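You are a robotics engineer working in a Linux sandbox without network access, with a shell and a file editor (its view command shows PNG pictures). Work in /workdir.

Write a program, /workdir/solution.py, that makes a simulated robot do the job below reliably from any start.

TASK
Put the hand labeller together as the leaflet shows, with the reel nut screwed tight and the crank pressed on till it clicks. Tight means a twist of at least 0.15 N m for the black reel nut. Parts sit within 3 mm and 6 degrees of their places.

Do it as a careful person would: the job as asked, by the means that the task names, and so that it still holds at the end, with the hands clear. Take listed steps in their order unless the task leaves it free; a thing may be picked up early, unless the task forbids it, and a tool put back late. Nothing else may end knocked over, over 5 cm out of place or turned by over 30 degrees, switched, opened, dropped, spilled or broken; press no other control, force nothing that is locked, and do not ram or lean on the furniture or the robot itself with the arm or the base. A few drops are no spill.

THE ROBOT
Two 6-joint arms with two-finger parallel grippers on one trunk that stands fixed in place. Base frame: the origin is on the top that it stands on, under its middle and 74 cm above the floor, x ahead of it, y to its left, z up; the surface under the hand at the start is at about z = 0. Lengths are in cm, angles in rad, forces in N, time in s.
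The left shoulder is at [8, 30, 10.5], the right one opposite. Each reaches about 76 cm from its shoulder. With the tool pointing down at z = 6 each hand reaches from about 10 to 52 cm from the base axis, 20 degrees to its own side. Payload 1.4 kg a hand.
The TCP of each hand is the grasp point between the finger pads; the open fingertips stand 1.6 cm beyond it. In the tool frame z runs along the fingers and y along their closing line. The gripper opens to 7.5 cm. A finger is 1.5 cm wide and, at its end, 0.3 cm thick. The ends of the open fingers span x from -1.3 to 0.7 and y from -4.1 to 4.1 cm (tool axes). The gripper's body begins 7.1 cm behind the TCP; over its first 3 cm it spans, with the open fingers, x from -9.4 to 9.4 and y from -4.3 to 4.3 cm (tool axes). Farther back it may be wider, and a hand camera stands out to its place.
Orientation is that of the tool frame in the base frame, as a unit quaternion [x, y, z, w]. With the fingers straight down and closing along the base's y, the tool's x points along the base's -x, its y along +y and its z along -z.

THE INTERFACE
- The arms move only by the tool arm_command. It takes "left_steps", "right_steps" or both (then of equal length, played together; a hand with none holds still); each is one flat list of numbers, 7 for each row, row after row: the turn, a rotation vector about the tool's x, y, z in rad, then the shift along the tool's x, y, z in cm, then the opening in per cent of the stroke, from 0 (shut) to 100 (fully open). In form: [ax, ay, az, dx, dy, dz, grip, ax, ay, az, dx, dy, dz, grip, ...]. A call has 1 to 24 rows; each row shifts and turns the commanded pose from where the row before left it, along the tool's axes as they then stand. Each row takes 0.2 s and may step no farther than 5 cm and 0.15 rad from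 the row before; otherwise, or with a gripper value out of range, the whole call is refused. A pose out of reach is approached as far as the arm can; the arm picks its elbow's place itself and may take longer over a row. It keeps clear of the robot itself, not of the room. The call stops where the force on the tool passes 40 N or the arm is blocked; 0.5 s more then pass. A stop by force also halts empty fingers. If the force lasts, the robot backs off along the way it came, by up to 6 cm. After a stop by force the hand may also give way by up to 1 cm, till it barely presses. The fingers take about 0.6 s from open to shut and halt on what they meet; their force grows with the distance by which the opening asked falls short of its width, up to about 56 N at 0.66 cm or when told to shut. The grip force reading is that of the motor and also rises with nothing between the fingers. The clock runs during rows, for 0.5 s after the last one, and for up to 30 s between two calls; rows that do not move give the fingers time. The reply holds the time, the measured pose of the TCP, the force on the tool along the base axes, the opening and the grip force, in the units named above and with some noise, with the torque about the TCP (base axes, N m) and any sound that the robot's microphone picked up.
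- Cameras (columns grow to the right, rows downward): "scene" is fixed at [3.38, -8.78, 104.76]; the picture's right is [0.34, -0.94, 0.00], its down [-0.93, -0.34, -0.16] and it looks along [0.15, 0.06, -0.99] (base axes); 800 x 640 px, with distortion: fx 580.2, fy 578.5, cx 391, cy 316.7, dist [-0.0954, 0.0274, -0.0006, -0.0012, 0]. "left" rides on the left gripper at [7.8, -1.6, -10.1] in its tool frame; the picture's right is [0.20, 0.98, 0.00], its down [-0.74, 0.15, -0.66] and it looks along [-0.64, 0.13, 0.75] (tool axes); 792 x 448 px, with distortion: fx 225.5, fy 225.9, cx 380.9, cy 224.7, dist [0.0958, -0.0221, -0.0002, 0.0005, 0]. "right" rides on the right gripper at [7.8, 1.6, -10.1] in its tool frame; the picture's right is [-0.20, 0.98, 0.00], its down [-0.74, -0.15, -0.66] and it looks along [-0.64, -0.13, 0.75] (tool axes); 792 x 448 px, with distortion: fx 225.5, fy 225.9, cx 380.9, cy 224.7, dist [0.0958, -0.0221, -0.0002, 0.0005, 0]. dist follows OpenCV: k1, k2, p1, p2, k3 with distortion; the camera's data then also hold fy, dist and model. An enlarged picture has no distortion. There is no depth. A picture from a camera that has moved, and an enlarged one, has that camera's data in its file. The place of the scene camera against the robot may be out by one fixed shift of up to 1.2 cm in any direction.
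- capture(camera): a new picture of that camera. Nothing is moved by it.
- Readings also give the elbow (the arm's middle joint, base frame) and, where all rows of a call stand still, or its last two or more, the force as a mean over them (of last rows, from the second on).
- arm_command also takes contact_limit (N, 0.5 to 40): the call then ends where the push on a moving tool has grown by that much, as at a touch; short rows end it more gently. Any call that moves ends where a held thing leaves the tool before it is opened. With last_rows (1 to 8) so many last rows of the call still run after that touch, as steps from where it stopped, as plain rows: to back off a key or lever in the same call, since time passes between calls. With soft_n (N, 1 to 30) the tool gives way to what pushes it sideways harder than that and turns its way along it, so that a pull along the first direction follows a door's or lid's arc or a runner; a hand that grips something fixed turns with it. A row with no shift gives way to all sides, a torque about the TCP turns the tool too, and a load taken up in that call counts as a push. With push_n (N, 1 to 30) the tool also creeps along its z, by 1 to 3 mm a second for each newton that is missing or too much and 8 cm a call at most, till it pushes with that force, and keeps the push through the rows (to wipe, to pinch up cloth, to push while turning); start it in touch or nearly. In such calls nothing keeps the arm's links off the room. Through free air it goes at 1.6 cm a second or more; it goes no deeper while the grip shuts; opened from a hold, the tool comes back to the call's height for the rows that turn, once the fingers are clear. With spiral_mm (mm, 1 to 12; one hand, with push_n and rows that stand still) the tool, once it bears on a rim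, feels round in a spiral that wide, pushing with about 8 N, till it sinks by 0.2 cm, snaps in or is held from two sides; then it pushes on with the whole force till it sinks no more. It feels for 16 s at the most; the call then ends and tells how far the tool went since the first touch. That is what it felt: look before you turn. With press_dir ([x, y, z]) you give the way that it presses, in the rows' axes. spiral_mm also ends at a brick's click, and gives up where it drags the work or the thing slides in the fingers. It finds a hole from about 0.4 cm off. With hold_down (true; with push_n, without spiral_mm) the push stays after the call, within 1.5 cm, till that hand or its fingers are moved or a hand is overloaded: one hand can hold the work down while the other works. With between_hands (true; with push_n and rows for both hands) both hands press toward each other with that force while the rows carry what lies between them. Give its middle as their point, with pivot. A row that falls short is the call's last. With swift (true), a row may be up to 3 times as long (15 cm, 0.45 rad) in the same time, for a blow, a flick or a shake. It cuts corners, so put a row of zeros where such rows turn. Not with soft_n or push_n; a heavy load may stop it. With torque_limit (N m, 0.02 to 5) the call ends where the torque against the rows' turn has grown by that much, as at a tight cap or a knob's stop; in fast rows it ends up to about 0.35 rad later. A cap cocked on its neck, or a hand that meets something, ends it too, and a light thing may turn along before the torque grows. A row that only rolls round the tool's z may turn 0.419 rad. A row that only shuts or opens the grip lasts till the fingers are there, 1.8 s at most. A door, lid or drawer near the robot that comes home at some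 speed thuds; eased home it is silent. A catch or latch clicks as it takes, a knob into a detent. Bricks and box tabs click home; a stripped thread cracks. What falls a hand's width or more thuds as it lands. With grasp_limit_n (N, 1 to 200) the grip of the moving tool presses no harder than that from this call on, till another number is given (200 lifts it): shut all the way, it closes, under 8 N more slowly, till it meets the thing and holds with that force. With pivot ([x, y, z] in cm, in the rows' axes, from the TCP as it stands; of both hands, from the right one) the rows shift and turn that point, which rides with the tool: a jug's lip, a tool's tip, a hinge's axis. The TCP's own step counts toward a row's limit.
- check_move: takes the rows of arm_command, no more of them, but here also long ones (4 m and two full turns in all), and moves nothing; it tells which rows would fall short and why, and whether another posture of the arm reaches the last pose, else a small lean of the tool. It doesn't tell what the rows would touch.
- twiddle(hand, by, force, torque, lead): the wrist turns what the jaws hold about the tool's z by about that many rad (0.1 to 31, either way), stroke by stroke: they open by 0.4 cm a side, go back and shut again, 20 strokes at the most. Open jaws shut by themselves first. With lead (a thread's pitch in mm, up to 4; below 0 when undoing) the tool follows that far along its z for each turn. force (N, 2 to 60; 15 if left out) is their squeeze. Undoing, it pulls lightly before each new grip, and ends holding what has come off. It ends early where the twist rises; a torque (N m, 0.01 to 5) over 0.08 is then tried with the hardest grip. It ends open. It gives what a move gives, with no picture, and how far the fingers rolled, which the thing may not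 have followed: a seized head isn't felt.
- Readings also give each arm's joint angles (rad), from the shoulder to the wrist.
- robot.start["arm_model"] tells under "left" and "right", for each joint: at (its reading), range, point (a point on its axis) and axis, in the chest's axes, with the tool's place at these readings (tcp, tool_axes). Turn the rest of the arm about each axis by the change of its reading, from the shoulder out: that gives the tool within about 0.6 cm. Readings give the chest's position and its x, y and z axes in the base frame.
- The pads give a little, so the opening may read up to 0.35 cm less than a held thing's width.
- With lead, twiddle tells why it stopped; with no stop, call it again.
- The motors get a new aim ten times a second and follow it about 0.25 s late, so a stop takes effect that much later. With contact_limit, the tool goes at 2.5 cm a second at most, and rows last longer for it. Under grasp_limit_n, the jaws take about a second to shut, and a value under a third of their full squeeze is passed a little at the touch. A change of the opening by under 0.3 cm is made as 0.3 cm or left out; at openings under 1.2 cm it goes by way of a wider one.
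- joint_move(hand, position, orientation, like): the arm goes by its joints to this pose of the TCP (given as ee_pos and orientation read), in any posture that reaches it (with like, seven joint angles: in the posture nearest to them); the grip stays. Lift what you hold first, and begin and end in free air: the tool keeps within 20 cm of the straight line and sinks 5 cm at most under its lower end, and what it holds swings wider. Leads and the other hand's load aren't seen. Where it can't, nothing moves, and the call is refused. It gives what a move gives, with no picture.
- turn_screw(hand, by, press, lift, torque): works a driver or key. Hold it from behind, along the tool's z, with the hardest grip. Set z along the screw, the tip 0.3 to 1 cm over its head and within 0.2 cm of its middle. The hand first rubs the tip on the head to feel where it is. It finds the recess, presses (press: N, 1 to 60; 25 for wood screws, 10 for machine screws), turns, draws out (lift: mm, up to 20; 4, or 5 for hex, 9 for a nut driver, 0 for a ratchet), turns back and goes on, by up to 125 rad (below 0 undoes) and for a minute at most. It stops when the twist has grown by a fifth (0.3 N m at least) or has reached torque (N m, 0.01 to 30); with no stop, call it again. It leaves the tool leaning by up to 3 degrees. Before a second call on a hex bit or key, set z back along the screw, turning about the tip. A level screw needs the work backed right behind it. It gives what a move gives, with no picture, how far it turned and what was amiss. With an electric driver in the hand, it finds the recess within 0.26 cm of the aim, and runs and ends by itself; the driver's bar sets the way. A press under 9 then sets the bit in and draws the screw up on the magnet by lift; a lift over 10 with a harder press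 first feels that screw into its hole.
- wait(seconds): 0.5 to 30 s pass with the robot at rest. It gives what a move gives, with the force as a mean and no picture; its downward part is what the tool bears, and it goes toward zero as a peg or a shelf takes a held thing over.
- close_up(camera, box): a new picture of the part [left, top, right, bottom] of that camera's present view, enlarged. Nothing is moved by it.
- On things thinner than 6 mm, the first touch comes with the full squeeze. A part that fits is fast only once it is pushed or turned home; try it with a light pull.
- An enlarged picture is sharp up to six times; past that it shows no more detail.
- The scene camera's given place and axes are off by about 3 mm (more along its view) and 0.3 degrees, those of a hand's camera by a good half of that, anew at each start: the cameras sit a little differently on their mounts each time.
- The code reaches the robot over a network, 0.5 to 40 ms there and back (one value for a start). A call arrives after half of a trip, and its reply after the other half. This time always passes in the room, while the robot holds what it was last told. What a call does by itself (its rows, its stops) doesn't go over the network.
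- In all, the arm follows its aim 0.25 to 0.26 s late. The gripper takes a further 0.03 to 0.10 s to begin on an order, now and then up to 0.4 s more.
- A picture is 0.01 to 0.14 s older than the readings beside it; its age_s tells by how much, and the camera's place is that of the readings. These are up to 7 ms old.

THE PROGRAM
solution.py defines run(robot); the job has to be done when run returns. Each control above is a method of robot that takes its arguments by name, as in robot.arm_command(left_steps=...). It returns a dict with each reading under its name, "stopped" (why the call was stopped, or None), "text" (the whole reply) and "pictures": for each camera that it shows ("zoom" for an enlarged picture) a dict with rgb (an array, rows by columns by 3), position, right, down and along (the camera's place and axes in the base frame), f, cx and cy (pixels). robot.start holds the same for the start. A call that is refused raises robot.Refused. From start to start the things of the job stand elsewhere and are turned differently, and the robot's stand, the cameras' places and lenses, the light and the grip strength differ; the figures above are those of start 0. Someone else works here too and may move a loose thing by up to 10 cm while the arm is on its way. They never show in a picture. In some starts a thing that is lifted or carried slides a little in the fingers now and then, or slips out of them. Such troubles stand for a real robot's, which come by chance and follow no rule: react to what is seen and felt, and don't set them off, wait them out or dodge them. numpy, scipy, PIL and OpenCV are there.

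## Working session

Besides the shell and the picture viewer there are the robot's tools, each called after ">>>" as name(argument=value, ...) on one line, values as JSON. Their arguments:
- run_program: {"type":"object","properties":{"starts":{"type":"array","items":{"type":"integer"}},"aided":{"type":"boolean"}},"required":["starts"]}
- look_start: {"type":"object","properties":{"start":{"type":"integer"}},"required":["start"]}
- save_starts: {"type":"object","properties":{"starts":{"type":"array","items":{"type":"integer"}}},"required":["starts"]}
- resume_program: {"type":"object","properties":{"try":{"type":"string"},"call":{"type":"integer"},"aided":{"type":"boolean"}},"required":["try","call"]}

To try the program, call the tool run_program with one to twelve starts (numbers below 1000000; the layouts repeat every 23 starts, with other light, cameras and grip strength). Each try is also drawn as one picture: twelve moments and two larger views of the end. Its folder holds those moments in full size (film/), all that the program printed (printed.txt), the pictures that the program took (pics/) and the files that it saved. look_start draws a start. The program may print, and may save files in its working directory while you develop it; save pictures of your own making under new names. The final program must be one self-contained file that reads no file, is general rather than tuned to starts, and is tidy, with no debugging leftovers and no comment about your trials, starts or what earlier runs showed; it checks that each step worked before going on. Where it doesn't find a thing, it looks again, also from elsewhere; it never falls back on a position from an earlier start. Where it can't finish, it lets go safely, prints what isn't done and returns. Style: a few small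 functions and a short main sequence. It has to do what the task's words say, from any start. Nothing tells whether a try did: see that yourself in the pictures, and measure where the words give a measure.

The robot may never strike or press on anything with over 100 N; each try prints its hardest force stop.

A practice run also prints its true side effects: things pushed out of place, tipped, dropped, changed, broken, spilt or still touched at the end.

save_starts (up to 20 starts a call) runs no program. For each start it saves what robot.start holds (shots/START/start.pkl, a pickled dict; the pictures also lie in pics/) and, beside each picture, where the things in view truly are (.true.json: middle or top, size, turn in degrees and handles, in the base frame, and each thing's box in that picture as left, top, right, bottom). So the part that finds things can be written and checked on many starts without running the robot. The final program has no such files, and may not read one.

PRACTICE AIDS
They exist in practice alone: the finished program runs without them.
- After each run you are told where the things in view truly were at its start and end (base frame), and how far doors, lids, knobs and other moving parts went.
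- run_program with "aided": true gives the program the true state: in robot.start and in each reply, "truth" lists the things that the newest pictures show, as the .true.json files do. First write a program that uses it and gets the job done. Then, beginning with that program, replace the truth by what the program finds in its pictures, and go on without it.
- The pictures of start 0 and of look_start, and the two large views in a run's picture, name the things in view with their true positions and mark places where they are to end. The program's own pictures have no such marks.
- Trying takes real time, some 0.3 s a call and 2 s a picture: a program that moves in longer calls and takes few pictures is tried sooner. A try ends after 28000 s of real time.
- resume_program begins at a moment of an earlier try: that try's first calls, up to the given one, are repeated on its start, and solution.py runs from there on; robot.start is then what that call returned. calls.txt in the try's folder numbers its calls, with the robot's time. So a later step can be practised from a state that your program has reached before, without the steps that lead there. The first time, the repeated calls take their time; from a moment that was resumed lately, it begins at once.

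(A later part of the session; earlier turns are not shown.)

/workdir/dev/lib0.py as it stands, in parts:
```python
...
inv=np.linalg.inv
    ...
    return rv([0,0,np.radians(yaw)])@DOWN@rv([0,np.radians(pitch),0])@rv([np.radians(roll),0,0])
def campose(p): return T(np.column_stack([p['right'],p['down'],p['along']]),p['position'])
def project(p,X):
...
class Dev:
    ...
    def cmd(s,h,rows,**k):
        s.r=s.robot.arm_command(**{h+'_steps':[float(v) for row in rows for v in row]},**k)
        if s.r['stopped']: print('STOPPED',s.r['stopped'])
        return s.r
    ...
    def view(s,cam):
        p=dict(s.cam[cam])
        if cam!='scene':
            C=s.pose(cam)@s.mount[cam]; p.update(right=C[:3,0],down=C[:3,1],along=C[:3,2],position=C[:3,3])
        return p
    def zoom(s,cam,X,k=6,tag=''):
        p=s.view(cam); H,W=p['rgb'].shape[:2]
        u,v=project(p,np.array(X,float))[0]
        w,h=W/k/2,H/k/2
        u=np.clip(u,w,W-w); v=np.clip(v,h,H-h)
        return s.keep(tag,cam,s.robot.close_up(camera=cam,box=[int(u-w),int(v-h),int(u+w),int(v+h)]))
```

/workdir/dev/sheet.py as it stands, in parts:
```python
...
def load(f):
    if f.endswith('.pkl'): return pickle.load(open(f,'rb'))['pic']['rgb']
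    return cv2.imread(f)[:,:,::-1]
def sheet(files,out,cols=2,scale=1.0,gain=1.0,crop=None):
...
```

```bash
cd /workdir; cat > dev/a_geometry.py <<'EOF'
import itertools

import cv2
import numpy as np
from numpy.linalg import inv, norm
from scipy.spatial import ConvexHull
from scipy.spatial.transform import Rotation

# ---------------------------------------------------------------- poses (4 x 4, cm and rad)

X, Y, Z = np.eye(3)
DEG = np.pi / 180


def pose(at=(0, 0, 0), turn=(0, 0, 0)):
    """Pose(s) from a place and a rotation vector."""
    at, turn = np.broadcast_arrays(np.array(at, float), np.array(turn, float))
    out = np.zeros(at.shape[:-1] + (4, 4))
    out[..., :3, :3] = Rotation.from_rotvec(turn.reshape(-1, 3).copy()).as_matrix().reshape(at.shape + (3,))
    out[..., :3, 3], out[..., 3, 3] = at, 1
    return out


def frame(x, y, z, at):
    out = np.eye(4)
    out[:3] = np.column_stack([x, y, z, at])
    return out


def spin(axis, angle):
    return pose(turn=np.multiply.outer(angle, axis))


def turn_of(p):
    return Rotation.from_matrix(p[..., :3, :3]).as_rotvec()


def place(p, points):
    """Points carried by a pose."""
    return np.asarray(points) @ np.swapaxes(p[..., :3, :3], -1, -2) + (p[:3, 3] if p.ndim == 2 else p[..., None, :3, 3])


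def nudge(p, step):
    """A pose turned about its own origin by step[:3] and shifted by step[3:], both along the outer axes."""
    out = pose(turn=step[:3]) @ p
    out[:3, 3] = p[:3, 3] + step[3:]
    return out


def gap(start, goal):
    """The step that nudges start onto goal."""
    return np.r_[turn_of(goal @ inv(start)), goal[:3, 3] - start[:3, 3]]


def unit(v):
    return v / np.maximum(norm(v, axis=-1, keepdims=True), 1e-9)


def angle_between(a, b):
    return np.arctan2(norm(np.cross(a, b), axis=-1), np.sum(a * b, axis=-1))
EOF
cat > dev/b_shapes.py <<'EOF'


# ---------------------------------------------------------------- shapes

class Solid:
    """A convex body. One that lies within another stands for a bore or a mark on it."""

    def __init__(self, points, colour=None, weight=1.0):
        self.points, self.colour, self.weight = np.array(points, float), colour, weight
        hull = ConvexHull(self.points)
        self.planes = np.unique(hull.equations.round(5), axis=0)
        face, corner = np.nonzero(hull.neighbors > np.arange(len(hull.simplices))[:, None])
        normals = hull.equations[np.stack([face, hull.neighbors[face, corner]], 1), :3]
        ends = np.stack([hull.simplices[face, (corner + k) % 3] for k in (1, 2)], 1)
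        bend = angle_between(normals[:, 0], normals[:, 1])
        self.ends, self.normals, self.sharp = ends[bend > 0.01], normals[bend > 0.01], bend[bend > 0.01] > 50 * DEG
        self.middle = (self.points.min(0) + self.points.max(0)) / 2
        self.radius = norm(self.points - self.middle, axis=1).max()

    def outline(self, eye, spacing):
        """Evenly spread points, with their directions, on the edges that show from eye."""
        facing = np.einsum("eki,ei->ek", self.normals, eye - self.points[self.ends[:, 0]]) > 0.05
        ends = self.ends[(facing[:, 0] != facing[:, 1]) | (facing.all(1) & self.sharp)]
        start, span = self.points[ends[:, 0]], self.points[ends[:, 1]] - self.points[ends[:, 0]]
        length = norm(span, axis=1)
        count = np.floor(length / spacing + np.arange(len(ends)) * 0.618 % 1).astype(int)
        edge = np.repeat(np.arange(len(ends)), count)
        share = (np.arange(len(edge)) - (np.cumsum(count) - count)[edge] + 0.5) / count[edge]
        self.last = ends[edge], share  # DEV
        return start[edge] + share[:, None] * span[edge], unit(span[edge])

    def hides(self, points, eye, margin):
        """Which points lie behind this body, grown by margin, as seen from eye."""
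        rays = eye - points
        near = norm(np.cross(self.middle - points, unit(rays)), axis=1) < self.radius + margin
        out = np.zeros(len(points), bool)
        depth = points[near] @ self.planes[:, :3].T + self.planes[:, 3] - margin
        rate = rays[near] @ self.planes[:, :3].T
        cross = -depth / np.where(np.abs(rate) < 1e-9, 1e-9, rate)
        out[near] = np.where(rate < 0, cross, 0).max(1, initial=0) < np.where(rate >= 0, cross, 1).min(1, initial=1)
        return out

    def distance(self, points):
        return (points @ self.planes[:, :3].T + self.planes[:, 3]).max(-1)


def lathe(profile, at=(0, 0), sides=40, **looks):
    """A body of revolution about z from (radius, height) pairs."""
    a = np.arange(sides) * 2 * np.pi / sides
    return Solid([(at[0] + r * c, at[1] + r * s, z) for r, z in profile for c, s in zip(np.cos(a), np.sin(a))], **looks)


def drum(radius, low, high, at=(0, 0), **looks):
    return lathe([(radius, low), (radius, high)], at, **looks)


def prism(corners, low, high, **looks):
    return Solid([(x, y, z) for z in (low, high) for x, y in corners], **looks)


def box(xs, ys, zs, rounding=0.0, **looks):
    corners = np.array(list(itertools.product(xs, ys, zs)), float)
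    if not rounding:
        return Solid(corners, **looks)
    outward = np.sign(corners - corners.mean(0))
    ball = unit(np.array([d for d in itertools.product(range(4), repeat=3) if sum(d) == 3], float))
    return Solid((corners[:, None] + rounding * outward[:, None] * (ball - 1)).reshape(-1, 3), **looks)
EOF
cat > dev/d_vision.py <<'EOF'


# ---------------------------------------------------------------- fitting shapes to pictures

class View:
    """An enlarged (undistorted) picture with its camera's pose, and the bodies that may hide things in it."""

    def __init__(self, picture, camera=None, screens=()):
        self.camera = camera_pose(picture) if camera is None else camera
        self.f, self.centre = picture["f"], np.array([picture["cx"], picture["cy"]])
        self.image, self.screens = picture["rgb"].astype(np.float32), list(screens)
        self.size = np.array(self.image.shape[1::-1])
        self.slopes = {}

    def project(self, points):
        local = place(inv(self.camera), points)
        return self.f * local[..., :2] / np.maximum(local[..., 2:], 1e-3) + self.centre

    def ray(self, pixels):
        flat = (np.asarray(pixels, float) - self.centre) / self.f
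        return np.concatenate([flat, np.ones_like(flat[..., :1])], -1) @ self.camera[:3, :3].T

    def on_level(self, pixels, height):
        ray = self.ray(pixels)
        return self.camera[:3, 3] + ray * (height - self.camera[2, 3]) / ray[..., 2:]

    def holds(self, pixels, border=3):
        return ((pixels > border) & (pixels < self.size - 1 - border)).all(-1)

    def edge_strength(self, pixels, normals, level):
        """Colour change across the normals at pixels (points x steps x 2), in units of the picture's grain."""
        if level not in self.slopes:
            image = self.image
            for _ in range(level):
                image = cv2.pyrDown(image)
            image = cv2.GaussianBlur(image, (0, 0), 0.8)
            gx, gy = cv2.Sobel(image, -1, 1, 0), cv2.Sobel(image, -1, 0, 1)
            self.slopes[level] = gx, gy, np.median(norm(gx[::3, ::3], axis=2)) + 1.5
        gx, gy, grain = self.slopes[level]
        at = (pixels / 2 ** level).astype(np.float32)
        gx, gy = (cv2.remap(g, at, None, cv2.INTER_LINEAR) for g in (gx, gy))
        nx, ny = normals.T[:, :, None, None].astype(np.float32)
        across, along = norm(gx * nx + gy * ny, axis=2), norm(gy * nx - gx * ny, axis=2)
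        return np.maximum(across - along, 0) * self.holds(pixels) / grain


def camera_pose(picture):
    axes = Rotation.from_matrix(np.column_stack([picture["right"], picture["down"], picture["along"]]))
    return pose(picture["position"], axes.as_rotvec())


def contour(view, shape, at, spacing):
    """The visible edge points of a shape at a pose: places and directions in its own frame, and weights."""
    eye = place(inv(at), view.camera[:3, 3])
    found = [solid.outline(eye, spacing * min(1.0, solid.radius ** 0.5) if solid.weight else np.inf) for solid in shape]
    points, tangents = (np.concatenate(part) for part in zip(*found))
    owner = np.repeat(np.arange(len(shape)), [len(p) for p, _ in found])
    world = place(at, points)
    keep = view.holds(view.project(world)) & (norm(np.cross(tangents, unit(eye - points)), axis=1) > 0.15)
    for index, solid in enumerate(shape):
        keep &= ~solid.hides(points, eye, -0.01) | (owner == index)
    for solids, where, margin in view.screens:
        back = inv(where)
        for solid in solids:
            keep &= ~solid.hides(place(back, world), place(back, view.camera[:3, 3]), margin)
    view.last = owner[keep], np.concatenate([s.last[0] for s in shape])[keep], np.concatenate([s.last[1] for s in shape])[keep]  # DEV
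    return points[keep], tangents[keep], np.array([solid.weight for solid in shape])[owner[keep]]


class Matches:
    """The picture's edges found within reach (cm) across a shape's contour."""

    STEPS = np.arange(-9, 10)

    def __init__(self, view, shape, at, reach, spacing):
        self.view = view
        self.points, tangents, self.weights = contour(view, shape, at, spacing)
        world = place(at, self.points)
        self.pixels = view.project(world)
        along = unit(view.project(world + 0.01 * tangents @ at[:3, :3].T) - self.pixels)
        self.normals = along[:, ::-1] * [1, -1]
        self.offsets = self.strength = np.zeros((len(world), len(self.STEPS) - 2))
        self.stride = 1.0
        if len(world):
            self.stride = max(0.7, reach * view.f / np.median(norm(world - view.camera[:3, 3], axis=1)) / 8)
            line = self.pixels[:, None] + self.stride * self.STEPS[:, None] * self.normals[:, None]
            s = view.edge_strength(line, self.normals, int(np.clip(np.log2(self.stride) + 0.2, 0, 4)))
            before, here, after = s[:, :-2], s[:, 1:-1], s[:, 2:]
            self.offsets = self.stride * (self.STEPS[1:-1] + 0.5 * (before - after) / np.minimum(before - 2 * here + after, -1e-6))
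            self.strength = ((here > before) & (here >= after)) * here ** 2 / (here ** 2 + 25)
            self.strength *= np.sqrt(here / (here.max(1, keepdims=True) + 1e-6))

    def pull(self, at, width):
        """Per point: the way (pixels) to the likely edge, the trust in it, and how a step of the pose moves it."""
        world = place(at, self.points)
        shift = np.sum((self.view.project(world) - self.pixels) * self.normals, 1)
        miss = self.offsets - shift[:, None]
        chance = self.strength * np.exp(-0.5 * (miss / (width * self.stride)) ** 2)
        total = chance.sum(1)
        local = place(inv(self.view.camera), world)
        slope = np.column_stack([self.normals, -np.sum(self.normals * local[:, :2], 1) / local[:, 2]])
        slope = (self.view.f / local[:, 2:] * slope) @ self.view.camera[:3, :3].T
        jacobian = np.hstack([np.cross(world - at[:3, 3], slope), slope])
        return (chance * miss).sum(1) / (total + 1e-9), total / (total + 0.15), jacobian


class Fit:
    """A fitted pose with its covariance, and the share (score) of the contour's weight that lies on edges."""

    def __init__(self, at, cov, score, seen):
        self.at, self.cov, self.score, self.seen = at, cov, score, seen


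def fit(views, shape, prior, cov, reaches, start=None, spacing=0.3):
    """The pose near prior that lays the shape's contour on the edges of the pictures."""
    at, belief = (prior if start is None else start), inv(cov)
    for reach in reaches:
        matches = [Matches(view, shape, at, reach, spacing) for view in views]
        for width in (4, 3, 2, 1.5, 1, 0.8, 0.8):
            information, wanted = belief.copy(), belief @ gap(at, prior)
            for match in matches:
                miss, trust, jacobian = match.pull(at, width)
                weighted = jacobian.T * (0.1 * trust * match.weights / (width * match.stride) ** 2)
                information += weighted @ jacobian
                wanted += weighted @ miss
            at = nudge(at, np.linalg.solve(information, wanted))
    seen = sum(match.weights.sum() for match in matches)
    found = sum(match.pull(at, 0.8)[1] @ match.weights for match in matches)
    return Fit(at, inv(information), found / (seen + 1e-6), seen)


def spread(turn, shift):
    """A covariance from the spreads of turn (rad) and shift (cm), each one number or three."""
    return np.diag(np.r_[np.ones(3) * turn, np.ones(3) * shift] ** 2)
EOF
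cat > dev/dbg.py <<'EOF'
import pickle,glob,sys,time,os
np.set_printoptions(precision=3,suppress=True,linewidth=200)
def overlay(view,items,gain=1.3,spacing=0.12,scale=1):
    im=np.clip(view.image*gain,0,255).astype(np.uint8).copy()
    if scale!=1: im=cv2.resize(im,None,fx=scale,fy=scale,interpolation=cv2.INTER_CUBIC)
    cols=[(255,0,255),(255,255,0),(0,255,255),(255,0,0)]
    for k,(shape,at) in enumerate(items):
        pts,_,_=contour(view,shape,at,spacing)
        for u in view.project(place(at,pts)):
            u=(u+0.5)*scale-0.5
            cv2.circle(im,(int(round(u[0]*16)),int(round(u[1]*16))),8,cols[k%4],-1,cv2.LINE_AA,4)
    return im
def save(ims,out='/workdir/pics/s.png',cols=2,scale=1.0):
    sys.path.insert(0,'/workdir/dev'); import sheet; sheet.sheet(ims,out,cols,scale)
def ld(f): return pickle.load(open(f,'rb'))
def readpose(r,h): return pose(r[h+'_ee_pos'],Rotation.from_quat(r[h+'_orientation']).as_rotvec())
def fmt(p): return f"{p[:3,3].round(2)} {np.degrees(turn_of(p)).round(1)}"
EOF
cat > dev/core.py <<'EOF'
for _f in ('a_geometry','b_shapes','d_vision','dbg'): exec(compile(open(f'/workdir/dev/{_f}.py').read(),_f,'exec'))
EOF
cat > /tmp/a.py <<'EOF'
exec(open('/workdir/dev/core.py').read())
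def pin(r,top,at,tip): return lathe([(r,1.2),(r,top-0.3),(tip,top)],at,sides=24)
BASE=[box((-13,13),(-7.5,7.5),(0,1.2),0.12,weight=0.5),pin(.4,4.5,(0,4.2),.3),pin(.5,3.8,(6.8,3),.4),pin(.3,4.3,(.4,-1.8),.2),pin(.3,4.3,(-3.6,-5.2),.2),pin(.3,2.5,(7.8,-4.85),.2),pin(.3,2.5,(10.6,-4.85),.2),
 drum(.48,1.2,5.3,(-7.8,1.2)),pin(.38,6.9,(-7.8,1.2),.3),box((1.6,5.6),(-4.64,-3.36),(1.2,2.2)),box((2.03,5.17),(-4.2,-3.8),(1.3,2.2))]
B0=pose([29.41,4.13,0.8],[0,0,-89.28*DEG])
vs=[View(ld(f)['pic']) for f in sorted(glob.glob('runs/004_start0/p01[345]*'))]
t=time.time(); F=fit(vs,BASE,B0,spread(0.02,0.5),[0.4,0.15]); print(time.time()-t,fmt(F.at),F.score,F.seen,np.sqrt(np.diag(F.cov)))
ims=[overlay(v,[(BASE,F.at)]) for v in vs[:2]]
Bt=pose([28.6,4.4,0.8],[0,0,-89.2*DEG])
for k in range(38,68,5):
    ds=[ld(f) for i in range(k+1,k+5) for f in glob.glob(f'runs/004_start0/p{i:03d}*')]
    vs=[View(d['pic']) for d in ds]
    best=None
    for s in range(12):
        rng=np.random.default_rng(s)
        F=fit(vs[:1],BASE,Bt,spread(0.08,1.5),[2,1,0.4],start=nudge(Bt,np.r_[rng.normal(size=3)*0.03,rng.normal(size=3)*0.7]*(s>0)),spacing=0.6)
        if best is None or F.score>best.score: best=F
    F=fit(vs,BASE,Bt,spread(0.08,1.5),[0.3,0.12],start=best.at)
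    R=readpose(ds[0]['read'],'right'); Tt=Bt@inv(F.at)@R
    g=gap(R,Tt); print(k,round(best.score,2),round(F.score,2),fmt(R),'true-read',np.degrees(g[:3]),g[3:])
    if k in (48,58): ims+=[overlay(v,[(BASE,F.at)]) for v in vs[:3:2]]
save(ims)
EOF
python3 /tmp/a.py
```

```text
0.08339333534240723 [29.34  4.13  1.04] [ -0.3  -0.2 -89.4] 0.681296686414402 1067.5 [0.002 0.002 0.001 0.014 0.009 0.046]
38 0.66 0.58 [27.82 -0.06 13.97] [   0.2 -179.5    0.4] true-read [-2.697  0.856  2.967] [ 0.385 -0.694 -0.775]
43 0.67 0.61 [27.82  2.88 12.69] [-16.5 178.8   1.1] true-read [-2.82   0.583  2.827] [ 0.5   -0.782 -0.798]
48 0.51 0.47 [23.94 -3.12  9.02] [-31.5 177.2  -0.2] true-read [-2.705  0.603  3.198] [ 0.36  -0.809 -0.809]
53 0.71 0.55 [32.43  3.04 11.34] [ -7.1 178.    2.7] true-read [-2.698  0.75   3.134] [ 0.35  -0.58  -0.814]
58 0.58 0.48 [29.93 -2.02  8.97] [-103.1  147.5    0.2] true-read [-2.608  0.959  2.981] [ 0.539 -0.743 -0.713]
63 0.69 0.64 [28.    1.21 13.27] [-85.9 156.6   1.3] true-read [-2.721  0.479  3.018] [ 0.526 -0.677 -0.793]
```

View /workdir/pics/s.png

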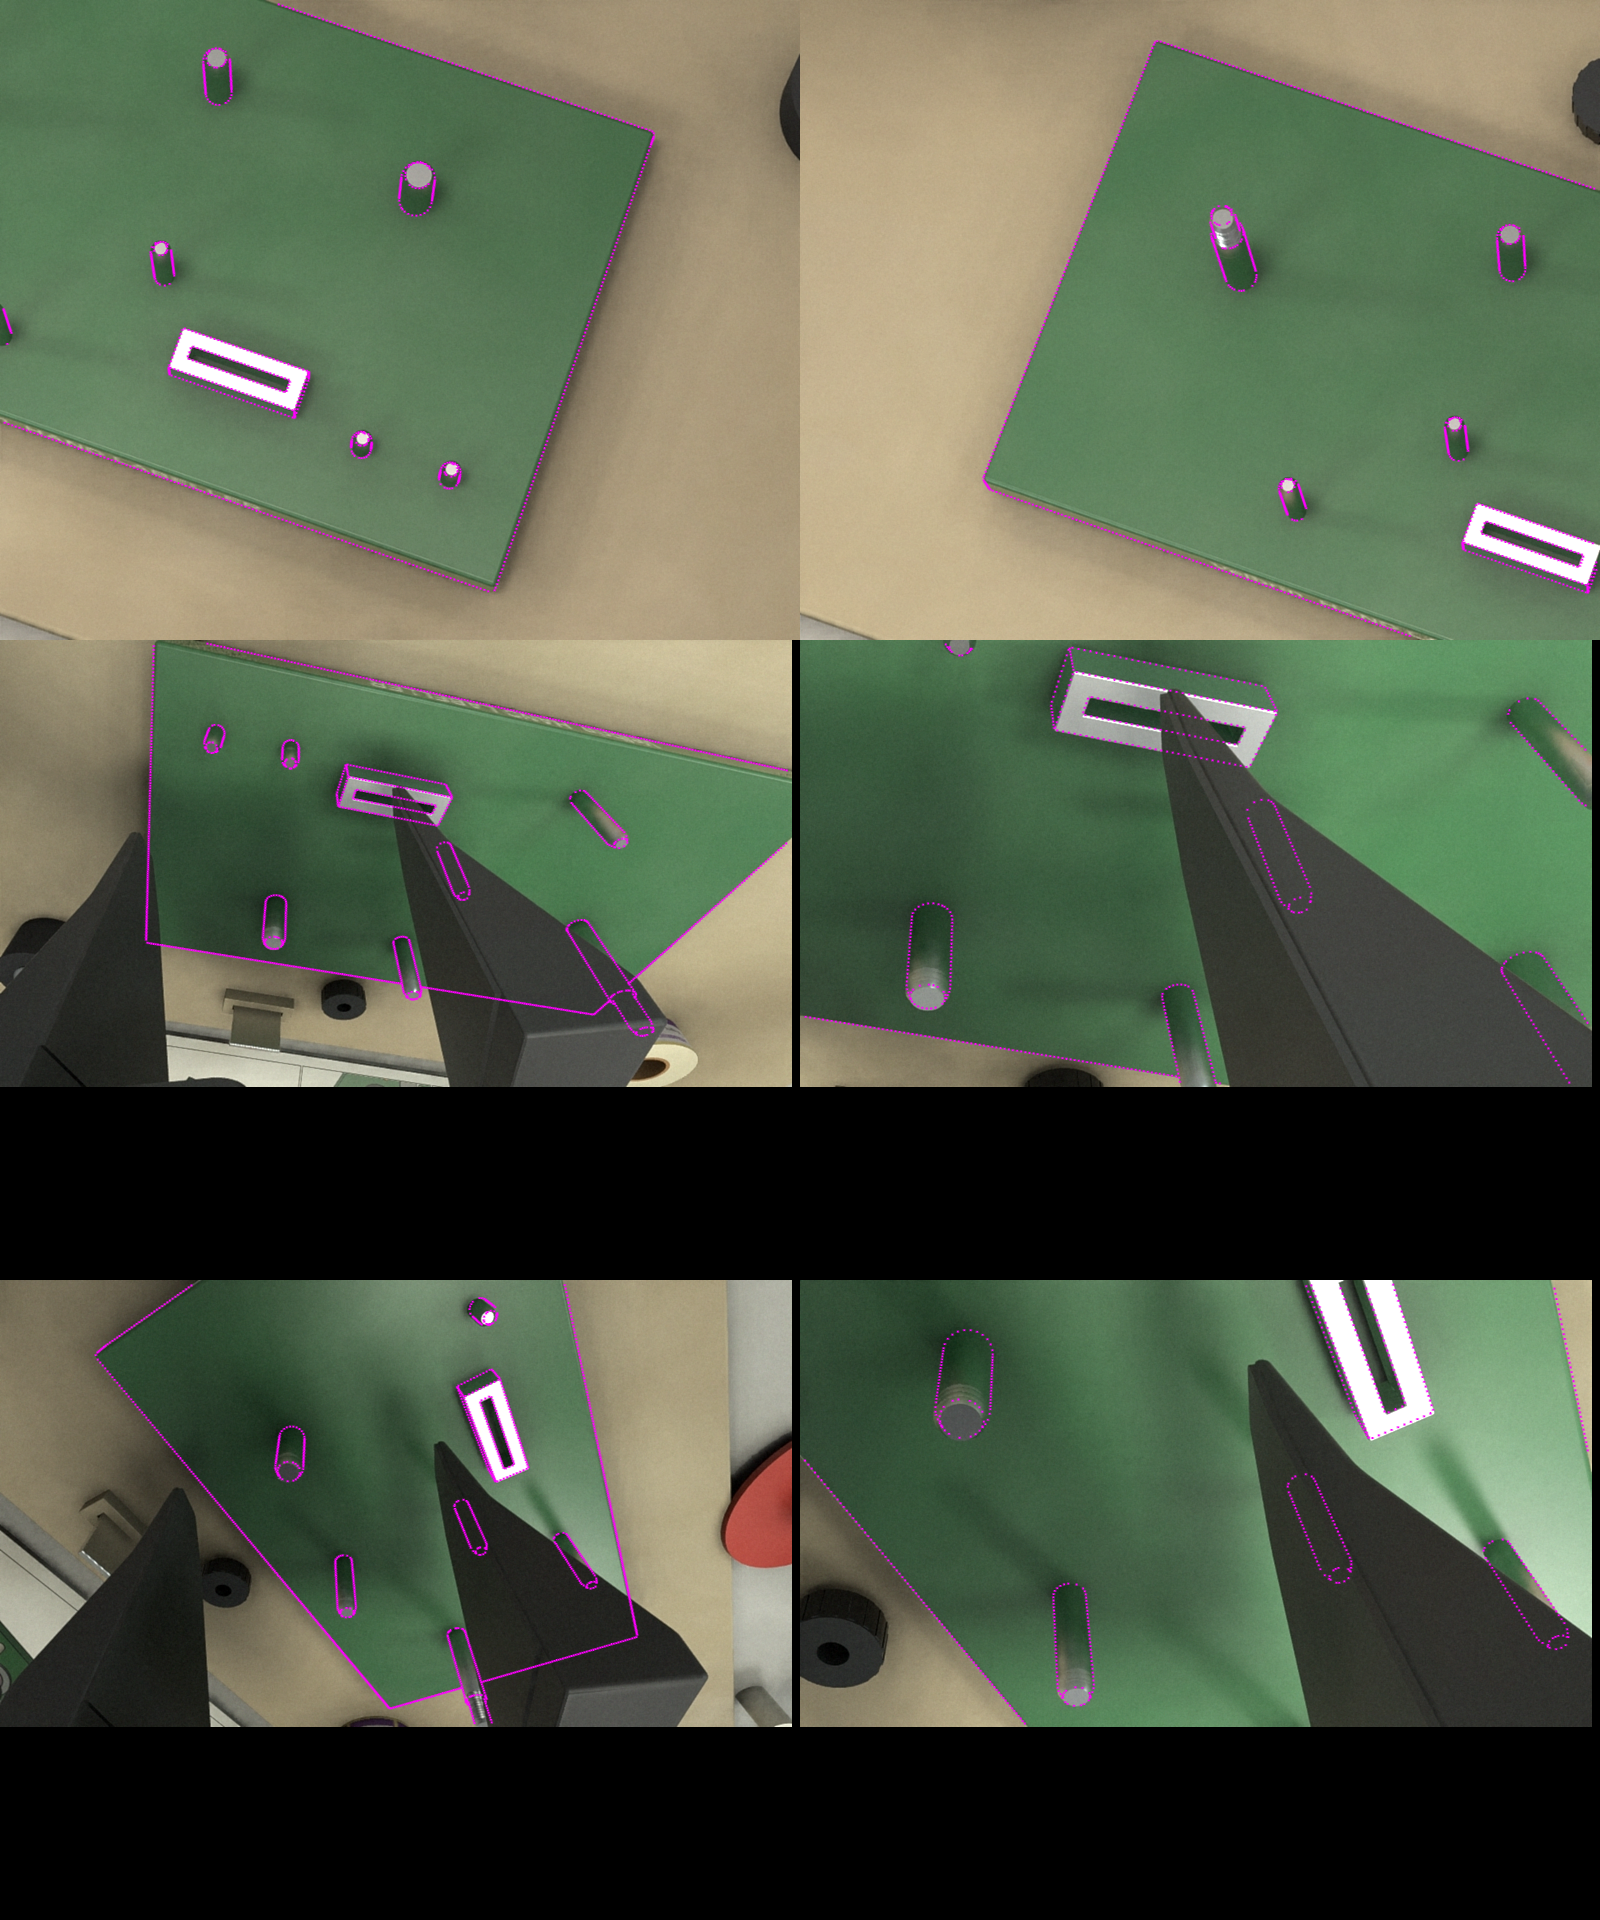

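```bash
cd /workdir; cat > dev/c_arm.py <<'EOF'


# ---------------------------------------------------------------- the arm's kinematics

HANDS = ("left", "right")
SHOULDER = {"left": np.array([6.0, 30.0, 10.5]), "right": np.array([6.0, -30.0, 10.5])}
LINKS = [((0, 0, 0), Z), ((2, 0, 0), Y), ((0, 0, 26.4), Y), ((-6, 0, 24.5), Y), ((0, 0, 7.4), X), ((0, 0, 0), Z)]
TOOL = pose((4.4, 0, 16.65))
LOWEST = np.array([-2.58, -1.53, 0.04, -1.536, -1.536, -2.059])
HIGHEST = np.array([2.58, 2.05, 3.05, 1.536, 1.536, 2.059])


def link_poses(hand, q):
    """The frames of the six joints and of the tool, for joint angles (... x 6)."""
    frames = [pose(SHOULDER[hand])]
    for k, (offset, axis) in enumerate(LINKS):
        frames.append(frames[-1] @ pose(offset, np.multiply.outer(q[..., k], axis)))
    return frames[1:] + [frames[-1] @ TOOL]


def joints_for(hand, tool):
    """Joint angles for tool pose(s), and how far (rad) they stay from every limit; below zero: out of reach."""
    wrist = (tool @ inv(TOOL))[..., :3, 3] - SHOULDER[hand]
    swing = np.arctan2(wrist[..., 1], wrist[..., 0])
    local = spin(Z, -swing) @ tool
    pitch = np.arctan2(local[..., 0, 2], local[..., 2, 2]) % (2 * np.pi)
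    yaw = -np.arcsin(np.clip(local[..., 1, 2], -1, 1))
    rest = spin(X, -yaw) @ spin(Y, -pitch) @ local
    out = np.hypot(wrist[..., 0], wrist[..., 1]) - 2 - 7.4 * np.sin(pitch)
    up = wrist[..., 2] - 7.4 * np.cos(pitch)
    upper, fore = 26.4, np.hypot(6, 24.5)
    cosine = (out ** 2 + up ** 2 - upper ** 2 - fore ** 2) / (2 * upper * fore)
    bend = np.arccos(np.clip(cosine, -1, 1))
    lift = np.arctan2(out, up) - np.arctan2(fore * np.sin(bend), upper + fore * np.cos(bend))
    elbow = bend + np.arctan2(6, 24.5)
    q = np.stack([swing, lift, elbow, pitch - lift - elbow, yaw, np.arctan2(rest[..., 1, 0], rest[..., 0, 0])], -1)
    return q, np.minimum(np.minimum(q - LOWEST, HIGHEST - q).min(-1), 2 * (0.97 - cosine))


def pointing(at, heading, lean=0.0):
    """Tool pose(s) with the fingers down, the camera behind them as seen along heading, leaning that way by lean."""
    return pose(at) @ spin(Z, heading) @ spin(Y, np.pi - lean)
EOF
sed -i "s/'b_shapes',/'b_shapes','c_arm',/" dev/core.py
cat > dev/lib1.py <<'EOF'
exec(open('/workdir/dev/lib0.py').read())
exec(open('/workdir/dev/core.py').read())
class Dev2(Dev):
    def jgo(s,h,goal,fix=0):
        q0,_=joints_for(h,s.pose(h)); q1,m=joints_for(h,goal)
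        if m<0: print('unreachable',h,fmt(goal),m); return False
        for n in range(1,80):
            P=link_poses(h,np.linspace(q0,q1,n+1))[-1]; D=inv(P[:-1])@P[1:]
            rows=np.hstack([turn_of(D),D[:,:3,3],np.full((n,1),s.grip[h])])
            if norm(rows[:,:3],axis=1).max()<0.14 and norm(rows[:,3:6],axis=1).max()<4: break
        for i in range(0,n,24): s.cmd(h,rows[i:i+24])
        e=gap(goal,s.pose(h)); print('jgo',h,fmt(goal),'err',np.degrees(e[:3]).round(1),e[3:].round(2),'minz',P[:,2,3].min().round(1))
        return True
    def full(s,cam,tag=''):
        H,W=s.cam[cam]['rgb'].shape[:2]
        return s.keep(tag,cam,s.robot.close_up(camera=cam,box=[0,0,W,H]))
    def park(s,h):
        sg=1 if h=='left' else -1
        s.jgo(h,pointing(SHOULDER[h]*[1,1,0]+[26*np.cos(.7),sg*26*np.sin(.7),20],sg*.7,0.35))
def az(h,p): return np.arctan2(p[1]-SHOULDER[h][1],p[0]-SHOULDER[h][0])
EOF
cat > solution.py <<'EOF'
exec(open('/workdir/dev/lib1.py').read())
def run(robot):
    d=Dev2(robot); rng=np.random.default_rng(int(robot.start['right_ee_pos'][0]*100))
    for h in HANDS: d.park(h)
    truth=robot.capture(camera='scene')['truth']; pickle.dump(truth,open('truth.pkl','wb')); pickle.dump(robot.start,open('start.pkl','wb'))
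    tr={t['name'].split()[-1]+(str(i) if 'roller' in t['name'] else ''):t for i,t in enumerate(truth)}
    d.full('scene','clear')
    B=np.array(tr['base']['centre'])
    for n,t in tr.items():
        if n in('leaflet','board','base','gun'): continue
        d.zoom('scene',t['centre'],6,'s_'+n)
    for dy in (-6,6): d.zoom('scene',B+[0,dy,-2],5,'s_base')
    for h in HANDS:
        n=0
        while n<14:
            p=B*[1,1,0]+[rng.uniform(-16,8),rng.uniform(-14,14)+(6 if h=='left' else -6),rng.uniform(11,17)]
            P=pointing(p,az(h,p)+rng.uniform(-1.7,1.7),rng.uniform(-0.5,0.5))
            if joints_for(h,P)[1]<0.05: continue
            c=place(inv(P@d.mount[h]),B-[0,0,2])
            if abs(c[0]/c[2])>0.8 or not -0.7<c[1]/c[2]<0.1: continue
            d.jgo(h,P); d.full(h,f'base{n}'); d.zoom(h,B-[0,0,2],2.3,f'base{n}'); n+=1
        for name,t in tr.items():
            c=np.array(t['centre'])
            if name in('leaflet','board','base','gun') or (c[1]>0)!=(h=='left'): continue
            if norm(c[:2]-SHOULDER[h][:2])<16: continue
            for k,dy in enumerate((-1.2,0,1.2)):
                for lean in (0.15,0.3,0.45,0.6):
                    P=pointing([c[0],c[1],11],az(h,c)+dy,lean); P[:2,3]-=(P[:2,2]*8/abs(P[2,2]))*0.8
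                    if joints_for(h,P)[1]>0.05:
                        d.jgo(h,P); d.full(h,f'{name}_{k}'); d.zoom(h,c,3 if name in('hub','cover') else 4.5,f'{name}_{k}'); break
        d.park(h)
EOF
```

```text
(no output)
```

>>> run_program(starts=[2,9,7], aided=true)

```text
start 2: the program ran to its end; ended at 156 s after 187 calls; force stops 0; side effects: none; picture: runs/005_start2/film.png
truly, at the start (base frame, cm): labeller base middle [33.0, -2.0, 4.3], turned -90.0 degrees; grey reel hub middle [38.6, 25.9, 2.1], turned -172.0 degrees; ampoule label roll middle [47.0, -0.8, 1.9], turned -79.0 degrees; red reel cover middle [24.4, 20.2, 1.5], turned -164.0 degrees; white guide roller middle [20.1, 2.5, 2.2], turned -68.0 degrees; white guide roller middle [11.7, -15.9, 1.4], turned -165.0 degrees; steel peel plate middle [46.0, -8.0, 2.5], turned -90.0 degrees; blue take-up spool middle [48.6, -31.6, 2.3], turned 80.0 degrees; black drive drum middle [48.1, -16.5, 2.8], turned -91.0 degrees; orange ampoule nest middle [25.7, -23.6, 1.6], turned 125.0 degrees; black reel nut middle [49.8, 12.5, 1.5], turned 106.0 degrees; crank middle [40.5, -31.2, 1.8], turned -155.0 degrees; labeller work board middle [35.0, -2.0, 1.0], turned -90.0 degrees; labeller leaflet middle [62.5, -2.0, 13.3], turned -90.0 degrees
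truly, at the end (base frame, cm): labeller base middle [33.0, -2.0, 4.3], turned -90.0 degrees; grey reel hub middle [38.6, 25.9, 2.1], turned -172.0 degrees; ampoule label roll middle [47.0, -0.8, 1.9], turned -79.0 degrees; red reel cover middle [24.4, 20.2, 1.5], turned -164.0 degrees; white guide roller middle [20.1, 2.5, 2.2], turned -68.0 degrees; white guide roller middle [11.7, -15.9, 1.4], turned -165.0 degrees; steel peel plate middle [46.0, -8.0, 2.5], turned -90.0 degrees; blue take-up spool middle [48.6, -31.6, 2.3], turned 80.0 degrees; black drive drum middle [48.1, -16.5, 2.8], turned -91.0 degrees; orange ampoule nest middle [25.7, -23.6, 1.6], turned 125.0 degrees; black reel nut middle [49.8, 12.5, 1.5], turned 106.0 degrees; crank middle [40.5, -31.2, 1.8], turned -155.0 degrees; red tape gun middle [24.9, 73.5, 2.9], turned 0.0 degrees
.3] [-0.02 -0.17 -0.04] minz 11.3
jgo right [22.56 -0.05 16.95] [ -4.5 166.6   0.5] err [ 0.5  0.7 -0.4] [-0.03 -0.02 -0.07] minz 11.2
jgo right [34.12 -0.22 14.3 ] [-51.2 159.8   5.7] err [-0.5 -0.6  0.1] [ 0.13 -0.17  0.13] minz 14.3
jgo right [ 26.91 -15.94  12.78] [ -11.1 -176.    -0.4] err [-0.2 -0.1  0.1] [ 0.29  0.21 -0.12] minz 12.8
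jgo right [22.1  -4.53 13.67] [-13.6 166.    1.6] err [0.1 0.7 0.2] [-0.29 -0.32  0.2 ] minz 12.7
jgo right [ 35.68 -10.77  12.84] [-149.3   94.7    7.5] err [ 0.1 -0.7 -0.7] [0.14 0.23 0.19] minz 12.8
jgo right [ 26.39 -13.34  14.94] [-144.   106.3    2.1] err [0.4 0.5 1. ] [-0.08 -0.07 -0.38] minz 13.0
jgo right [24.88 -5.91 13.88] [-165.4   61.6   12.7] err [-0.7 -0.4 -0.6] [-0.09 -0.25  0.12] minz 13.9
jgo right [45.39 -1.95 11.  ] [-49.8 155.7   7.5] err [0.1 0.5 0.5] [-0.17  0.18  0.2 ] minz 11.0
jgo right [44.48 -6.73 11.  ] [ 55.9 153.8  -8.4] err [ 0.3 -0.4  0.1] [ 0.37  0.32 -0.28] minz 11.0
jgo right [45.15 -8.47 11.  ] [-42.7 166.2   3.2] err [-0.1  0.  -0.7] [-0.08 -0.17  0.23] minz 10.7
jgo right [46.26 -9.96 11.  ] [-126.1  110.4   19.1] err [-0.2 -0.   0.1] [ 0.09  0.09 -0.22] minz 11.0
jgo right [ 48.28 -30.69  11.  ] [100.3 140.8  -7.5] err [0.3 0.1 0.6] [ 0.15 -0.04  0.01] minz 10.8
jgo right [ 47.63 -31.56  11.  ] [  3.2 171.4  -0.2] err [-0.2  0.3 -0.9] [-0.23 -0.08 -0.03] minz 11.0
jgo right [ 48.22 -32.49  11.  ] [-94.8 144.3   7.1] err [ 0.2 -0.5  0. ] [ 0.19 -0.08  0.07] minz 11.0
jgo right [ 47.49 -15.75  11.  ] [ 74.1 155.4  -5.6] err [0.4 0.1 0.8] [-0.22  0.11  0.23] minz 11.0
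jgo right [ 47.18 -16.8   11.  ] [-26.5 169.4   2. ] err [-0.6  0.4 -0.5] [-0.09 -0.14 -0.13] minz 11.0
jgo right [ 48.04 -17.47  11.  ] [-118.9  126.3    8.9] err [ 0.2 -0.6 -0.1] [0.18 0.09 0.02] minz 10.9
jgo right [ 25.09 -22.85  11.  ] [ 73.8 155.5  -5.5] err [0.1 0.3 0.7] [-0.19 -0.07  0.08] minz 11.0
jgo right [ 24.78 -23.9   11.  ] [-26.8 169.4   2. ] err [-0.4  0.2 -0.9] [-0.1  -0.12 -0.01] minz 11.0
jgo right [ 25.65 -24.57  11.  ] [-119.2  126.1    9. ] err [ 0.2 -0.5  0. ] [ 0.3   0.04 -0.06] minz 11.0
jgo right [ 40.18 -30.29  11.  ] [100.1 140.9  -7.5] err [0.2 0.2 0.8] [-0.1   0.22  0.07] minz 10.9
jgo right [ 39.53 -31.17  11.  ] [  3.  171.4  -0.2] err [-0.6  0.2 -1. ] [-0.04 -0.   -0.09] minz 11.0
jgo right [ 40.12 -32.09  11.  ] [-95.  144.2   7.1] err [ 0.4 -0.3  0.2] [ 0.09 -0.05 -0.14] minz 10.9
jgo right [ 25.89 -46.75  20.  ] [ 55.2 151.1  -9.8] err [-0.   0.   0.7] [ 0.1  -0.1   0.05] minz 10.9

start 9: the program ran to its end; ended at 154 s after 185 calls; force stops 0; side effects: none; picture: runs/005_start9/film.png
truly, at the start (base frame, cm): labeller base middle [28.0, 13.0, 4.3], turned -90.0 degrees; grey reel hub middle [40.9, 39.8, 2.1], turned -90.0 degrees; ampoule label roll middle [42.0, 13.5, 1.9], turned 173.0 degrees; red reel cover middle [5.1, 15.7, 0.7], turned -158.0 degrees; white guide roller middle [8.5, 5.8, 1.4], turned -96.0 degrees; white guide roller middle [13.5, 6.0, 0.9], turned 90.0 degrees; steel peel plate middle [41.0, 7.0, 2.5], turned -90.0 degrees; blue take-up spool middle [31.9, -19.2, 2.3], turned 15.0 degrees; black drive drum middle [36.6, -4.0, 2.8], turned 2.0 degrees; orange ampoule nest middle [15.6, -17.7, 1.6], turned 135.0 degrees; black reel nut middle [35.6, 29.6, 1.5], turned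 -135.0 degrees; crank middle [29.5, -11.8, 2.8], turned -90.0 degrees; labeller work board middle [30.0, 13.0, 1.0], turned -90.0 degrees; labeller leaflet middle [57.3, 11.6, 13.3], turned -91.0 degrees
truly, at the end (base frame, cm): labeller base middle [28.0, 13.0, 4.3], turned -90.0 degrees; grey reel hub middle [40.9, 39.8, 2.1], turned -90.0 degrees; ampoule label roll middle [42.0, 13.5, 1.9], turned 173.0 degrees; red reel cover middle [5.1, 15.7, 0.7], turned -158.0 degrees; white guide roller middle [8.5, 5.8, 1.4], turned -96.0 degrees; white guide roller middle [13.5, 6.0, 0.9], turned 90.0 degrees; steel peel plate middle [41.0, 7.0, 2.5], turned -90.0 degrees; blue take-up spool middle [31.9, -19.2, 2.3], turned 15.0 degrees; black drive drum middle [36.6, -4.0, 2.8], turned 2.0 degrees; orange ampoule nest middle [15.6, -17.7, 1.6], turned 135.0 degrees; black reel nut middle [35.6, 29.6, 1.5], turned -135.0 degrees; crank middle [29.5, -11.8, 2.8], turned -90.0 degrees; labeller work board middle [30.0, 13.0, 1.0], turned -90.0 degrees
 -0.36 -0.9 ] minz 14.7
jgo right [21.59 15.85 14.76] [-89.7 134.2  16.9] err [0.7 0.1 0.6] [-0.13  0.25  0.01] minz 13.8
jgo right [18.76 -2.16 14.03] [-72.6 142.8  13.8] err [-0.7  0.4  0.3] [-0.01  0.17  0.09] minz 14.0
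jgo right [20.79 -0.12 13.03] [-108.5  130.    12.7] err [ 0.5 -0.7 -1. ] [-0.01 -0.2   0.15] minz 13.0
jgo right [35.73 -4.06 13.38] [-117.1  109.1   27.1] err [-0.5  0.3  0.1] [ 0.1  -0.01 -0.24] minz 13.2
jgo right [28.98  3.45 12.27] [-155.4   80.1   13.7] err [ 0.6  0.4 -0. ] [-0.11  0.12  0.18] minz 12.3
jgo right [17.92 -2.95 13.8 ] [158.8 -78.5   8.3] err [0.2 0.1 0.5] [ 0.16  0.04 -0.05] minz 12.4
jgo right [21.86 -0.1  15.04] [-116.   116.    21.1] err [-1.2 -0.6  0.1] [-0.09 -0.23 -0.09] minz 13.7
jgo right [12.42  5.24 13.58] [-88.  137.1  15.1] err [0.6 0.5 0.1] [-0.2  -0.01  0.14] minz 13.6
jgo right [23.01  1.26 12.43] [-148.2   78.8   27.6] err [ 0.  -0.7 -0.8] [0.26 0.09 0.2 ] minz 12.4
jgo right [25.11 13.36 11.  ] [-152.7   66.4   34.2] err [-0.1  0.1 -0.1] [-0.08  0.07 -0.2 ] minz 11.0
jgo right [18.95  7.98 16.8 ] [-113.1  110.5   28.1] err [0.1 0.4 1. ] [ 0.01 -0.13  0.02] minz 10.8
jgo right [18.72  8.5  13.04] [-58.6 164.9   2.7] err [ 0.4 -0.2 -0.3] [0.06 0.15 0.22] minz 13.0
jgo right [31.2   2.2  14.09] [-78.1 136.8  17.2] err [-0.6  0.3 -0.7] [-0.15 -0.27 -0.2 ] minz 13.3
jgo right [ 31.23 -18.5   11.  ] [ 67.4 158.3  -5.1] err [ 0.5 -0.2  0.8] [ 0.26  0.12 -0.05] minz 11.0
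jgo right [ 31.01 -19.57  11.  ] [-33.7 168.2   2.5] err [-0.5 -0.  -0.7] [-0.1  -0.11  0.04] minz 10.9
jgo right [ 31.92 -20.17  11.  ] [-124.3  121.4    9.3] err [ 0.3 -0.5 -0.1] [0.12 0.07 0.07] minz 11.0
jgo right [35.75 -3.54 11.  ] [ 42.1 166.4  -3.2] err [0.5 0.6 0.6] [-0.13  0.11  0.07] minz 11.0
jgo right [35.86 -4.63 11.  ] [-59.3 161.3   4.5] err [-0.8 -0.  -0.3] [-0.04 -0.1   0.  ] minz 11.0
jgo right [36.92 -4.91 11.  ] [-142.3  101.3   10.7] err [ 0.3 -0.3 -0.3] [ 0.1   0.02 -0.16] minz 11.0
jgo right [ 28.67 -11.3   11.  ] [ 45.9 165.4  -3.4] err [0.2 0.5 0.8] [-0.2  -0.05  0.12] minz 10.8
jgo right [ 28.74 -12.39  11.  ] [-55.6 162.6   4.2] err [-0.4 -0.1 -0.7] [ 0.09 -0.06  0.03] minz 11.0
jgo right [ 29.77 -12.73  11.  ] [-139.9  104.4   10.5] err [ 0.2 -0.4  0. ] [0.15 0.12 0.03] minz 11.0
STOPPED stopped in row 19 (right hand): the arm was blocked (hand on something outside); the commanded pose is now the measured one
jgo right [ 25.89 -46.75  20.  ] [ 55.2 151.1  -9.8] err [ 4.9 -0.5 24.5] [ 3.48  5.28 -1.26] minz 11.0

start 7: the program ran to its end; ended at 178 s after 204 calls; force stops 0; side effects: none; picture: runs/005_start7/film.png
truly, at the start (base frame, cm): labeller base middle [28.0, 8.0, 4.3], turned -90.0 degrees; grey reel hub middle [44.4, 38.3, 2.1], turned 142.0 degrees; ampoule label roll middle [29.5, 26.5, 1.9], turned -90.0 degrees; red reel cover middle [20.7, 38.6, 1.5], turned -166.0 degrees; white guide roller middle [11.3, -0.3, 1.4], turned -114.0 degrees; white guide roller middle [8.3, -9.4, 1.4], turned -138.0 degrees; steel peel plate middle [41.0, 2.0, 2.5], turned -90.0 degrees; blue take-up spool middle [26.8, -13.0, 2.3], turned 74.0 degrees; black drive drum middle [39.4, -3.9, 2.8], turned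 -96.0 degrees; orange ampoule nest middle [18.0, -15.2, 1.6], turned -3.0 degrees; black reel nut middle [43.1, 10.2, 1.5], turned -161.0 degrees; crank middle [33.6, -18.1, 1.8], turned 96.0 degrees; labeller work board middle [30.0, 8.0, 1.0], turned -90.0 degrees; labeller leaflet middle [57.5, 8.0, 13.3], turned -90.0 degrees
truly, at the end (base frame, cm): labeller base middle [28.0, 8.0, 4.3], turned -90.0 degrees; grey reel hub middle [44.4, 38.3, 2.1], turned 142.0 degrees; ampoule label roll middle [29.5, 26.5, 1.9], turned -90.0 degrees; red reel cover middle [20.7, 38.6, 1.5], turned -166.0 degrees; white guide roller middle [11.3, -0.3, 1.4], turned -114.0 degrees; white guide roller middle [8.3, -9.4, 1.4], turned -138.0 degrees; steel peel plate middle [41.0, 2.0, 2.5], turned -90.0 degrees; blue take-up spool middle [26.8, -13.0, 2.3], turned 74.0 degrees; black drive drum middle [39.4, -3.9, 2.8], turned -96.0 degrees; orange ampoule nest middle [18.0, -15.2, 1.6], turned -3.0 degrees; black reel nut middle [43.1, 10.2, 1.5], turned -161.0 degrees; crank middle [33.6, -18.1, 1.8], turned 96.0 degrees; red tape gun middle [19.9, 83.5, 2.9], turned 0.0 degrees; labeller work board middle [30.0, 8.0, 1.0], turned -90.0 degrees
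0.01 -0.2  -0.01] minz 11.3
jgo right [24.46  2.74 11.59] [-80.3 146.9   9.9] err [-0.1  0.   0.5] [-0.32 -0.14 -0.  ] minz 11.6
jgo right [20.06  5.07 11.27] [ 26.7 155.8  -5.2] err [ 0.1 -0.1 -0.3] [ 0.23  0.19 -0.04] minz 11.2
jgo right [15.28 -1.35 15.12] [-139.1  104.    12. ] err [-0.3 -0.2 -0.5] [ 0.09 -0.12  0.04] minz 11.2
jgo right [22.2   1.56 14.8 ] [-106.7  130.6   13.1] err [0.1 0.3 0.5] [-0.18 -0.02  0.08] minz 14.8
jgo right [19.06 -1.99 12.54] [-102.9  123.8   20.9] err [-0.4 -0.3 -0. ] [ 0.23  0.06 -0.12] minz 12.5
jgo right [10.35 -0.49 11.  ] [-16.6 170.6   1.2] err [ 0.9  0.4 -0. ] [-0.19  0.18  0.17] minz 11.0
jgo right [11.13 -1.25 11.  ] [-111.2  132.8    8.4] err [-0.7 -0.6 -0.3] [ 0.12 -0.14 -0.11] minz 11.0
jgo right [12.13 -0.8  11.  ] [-170.6   47.9   12.8] err [ 0.4  0.2 -0.1] [-0.03  0.14 -0.04] minz 10.9
jgo right [ 7.37 -9.65 11.  ] [-22.2 170.    1.7] err [-0.2  0.4  0.5] [-0.06  0.01  0.06] minz 11.0
jgo right [  8.19 -10.36  11.  ] [-115.6  129.2    8.7] err [-0.3 -0.5 -0.3] [ 0.13 -0.07  0.01] minz 11.0
jgo right [ 9.16 -9.85 11.  ] [-172.3   42.4   13. ] err [ 0.4  0.1 -0.4] [ 0.    0.03 -0.01] minz 11.0
jgo right [ 25.96 -12.52  11.  ] [ 43.7 166.   -3.3] err [-0.   0.6  0.8] [-0.18  0.14 -0.1 ] minz 11.0
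jgo right [ 26.05 -13.61  11.  ] [-57.7 161.9   4.3] err [-0.4 -0.2 -0.8] [ 0.17 -0.15  0.04] minz 10.9
jgo right [ 27.1  -13.92  11.  ] [-141.3  102.6   10.6] err [ 0.  -0.4  0.2] [0.03 0.13 0.01] minz 11.0
jgo right [38.57 -3.41 11.  ] [ 45.5 165.5  -3.4] err [0.9 0.1 0.6] [-0.15  0.09  0.1 ] minz 11.0
jgo right [38.64 -4.5  11.  ] [-55.9 162.5   4.2] err [-0.8 -0.  -0.8] [ 0.03 -0.15  0.  ] minz 11.0
jgo right [39.68 -4.83 11.  ] [-140.1  104.1   10.5] err [ 0.  -0.1  0.3] [ 0.11  0.08 -0.07] minz 11.0
jgo right [ 17.08 -14.9   11.  ] [ 26.5 169.4  -2. ] err [0.3 0.5 0.5] [-0.15 -0.03 -0.02] minz 10.9
jgo right [ 17.39 -15.95  11.  ] [-74.1 155.4   5.6] err [-0.2 -0.3 -0.6] [ 0.08 -0.16  0.09] minz 11.0
jgo right [ 18.48 -16.04  11.  ] [-151.6   88.    11.4] err [-0.2 -0.1 -0.1] [ 0.07  0.15 -0.02] minz 11.0
jgo right [ 32.92 -17.41  11.  ] [ 66.4 158.7  -5. ] err [0.3 0.3 0.9] [-0.1   0.17  0.01] minz 11.0
jgo right [ 32.71 -18.48  11.  ] [-34.7 168.    2.6] err [-0.2  0.  -0.9] [ 0.03 -0.14 -0.04] minz 11.0
jgo right [ 33.64 -19.07  11.  ] [-125.1  120.6    9.4] err [ 0.1 -0.5 -0.2] [0.19 0.07 0.01] minz 11.0
jgo right [ 25.89 -46.75  20.  ] [ 55.2 151.1  -9.8] err [ 1.4 -0.4  2.9] [ 0.52  0.58 -0.05] minz 11.0
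```

```bash
cd /workdir; python3 dev/sheet.py runs/005_start9/film/11* runs/005_start9/p000* runs/005_start7/film/11* runs/005_start2/p000* -c 2 -s 0.8
```

```text
(no output)
```

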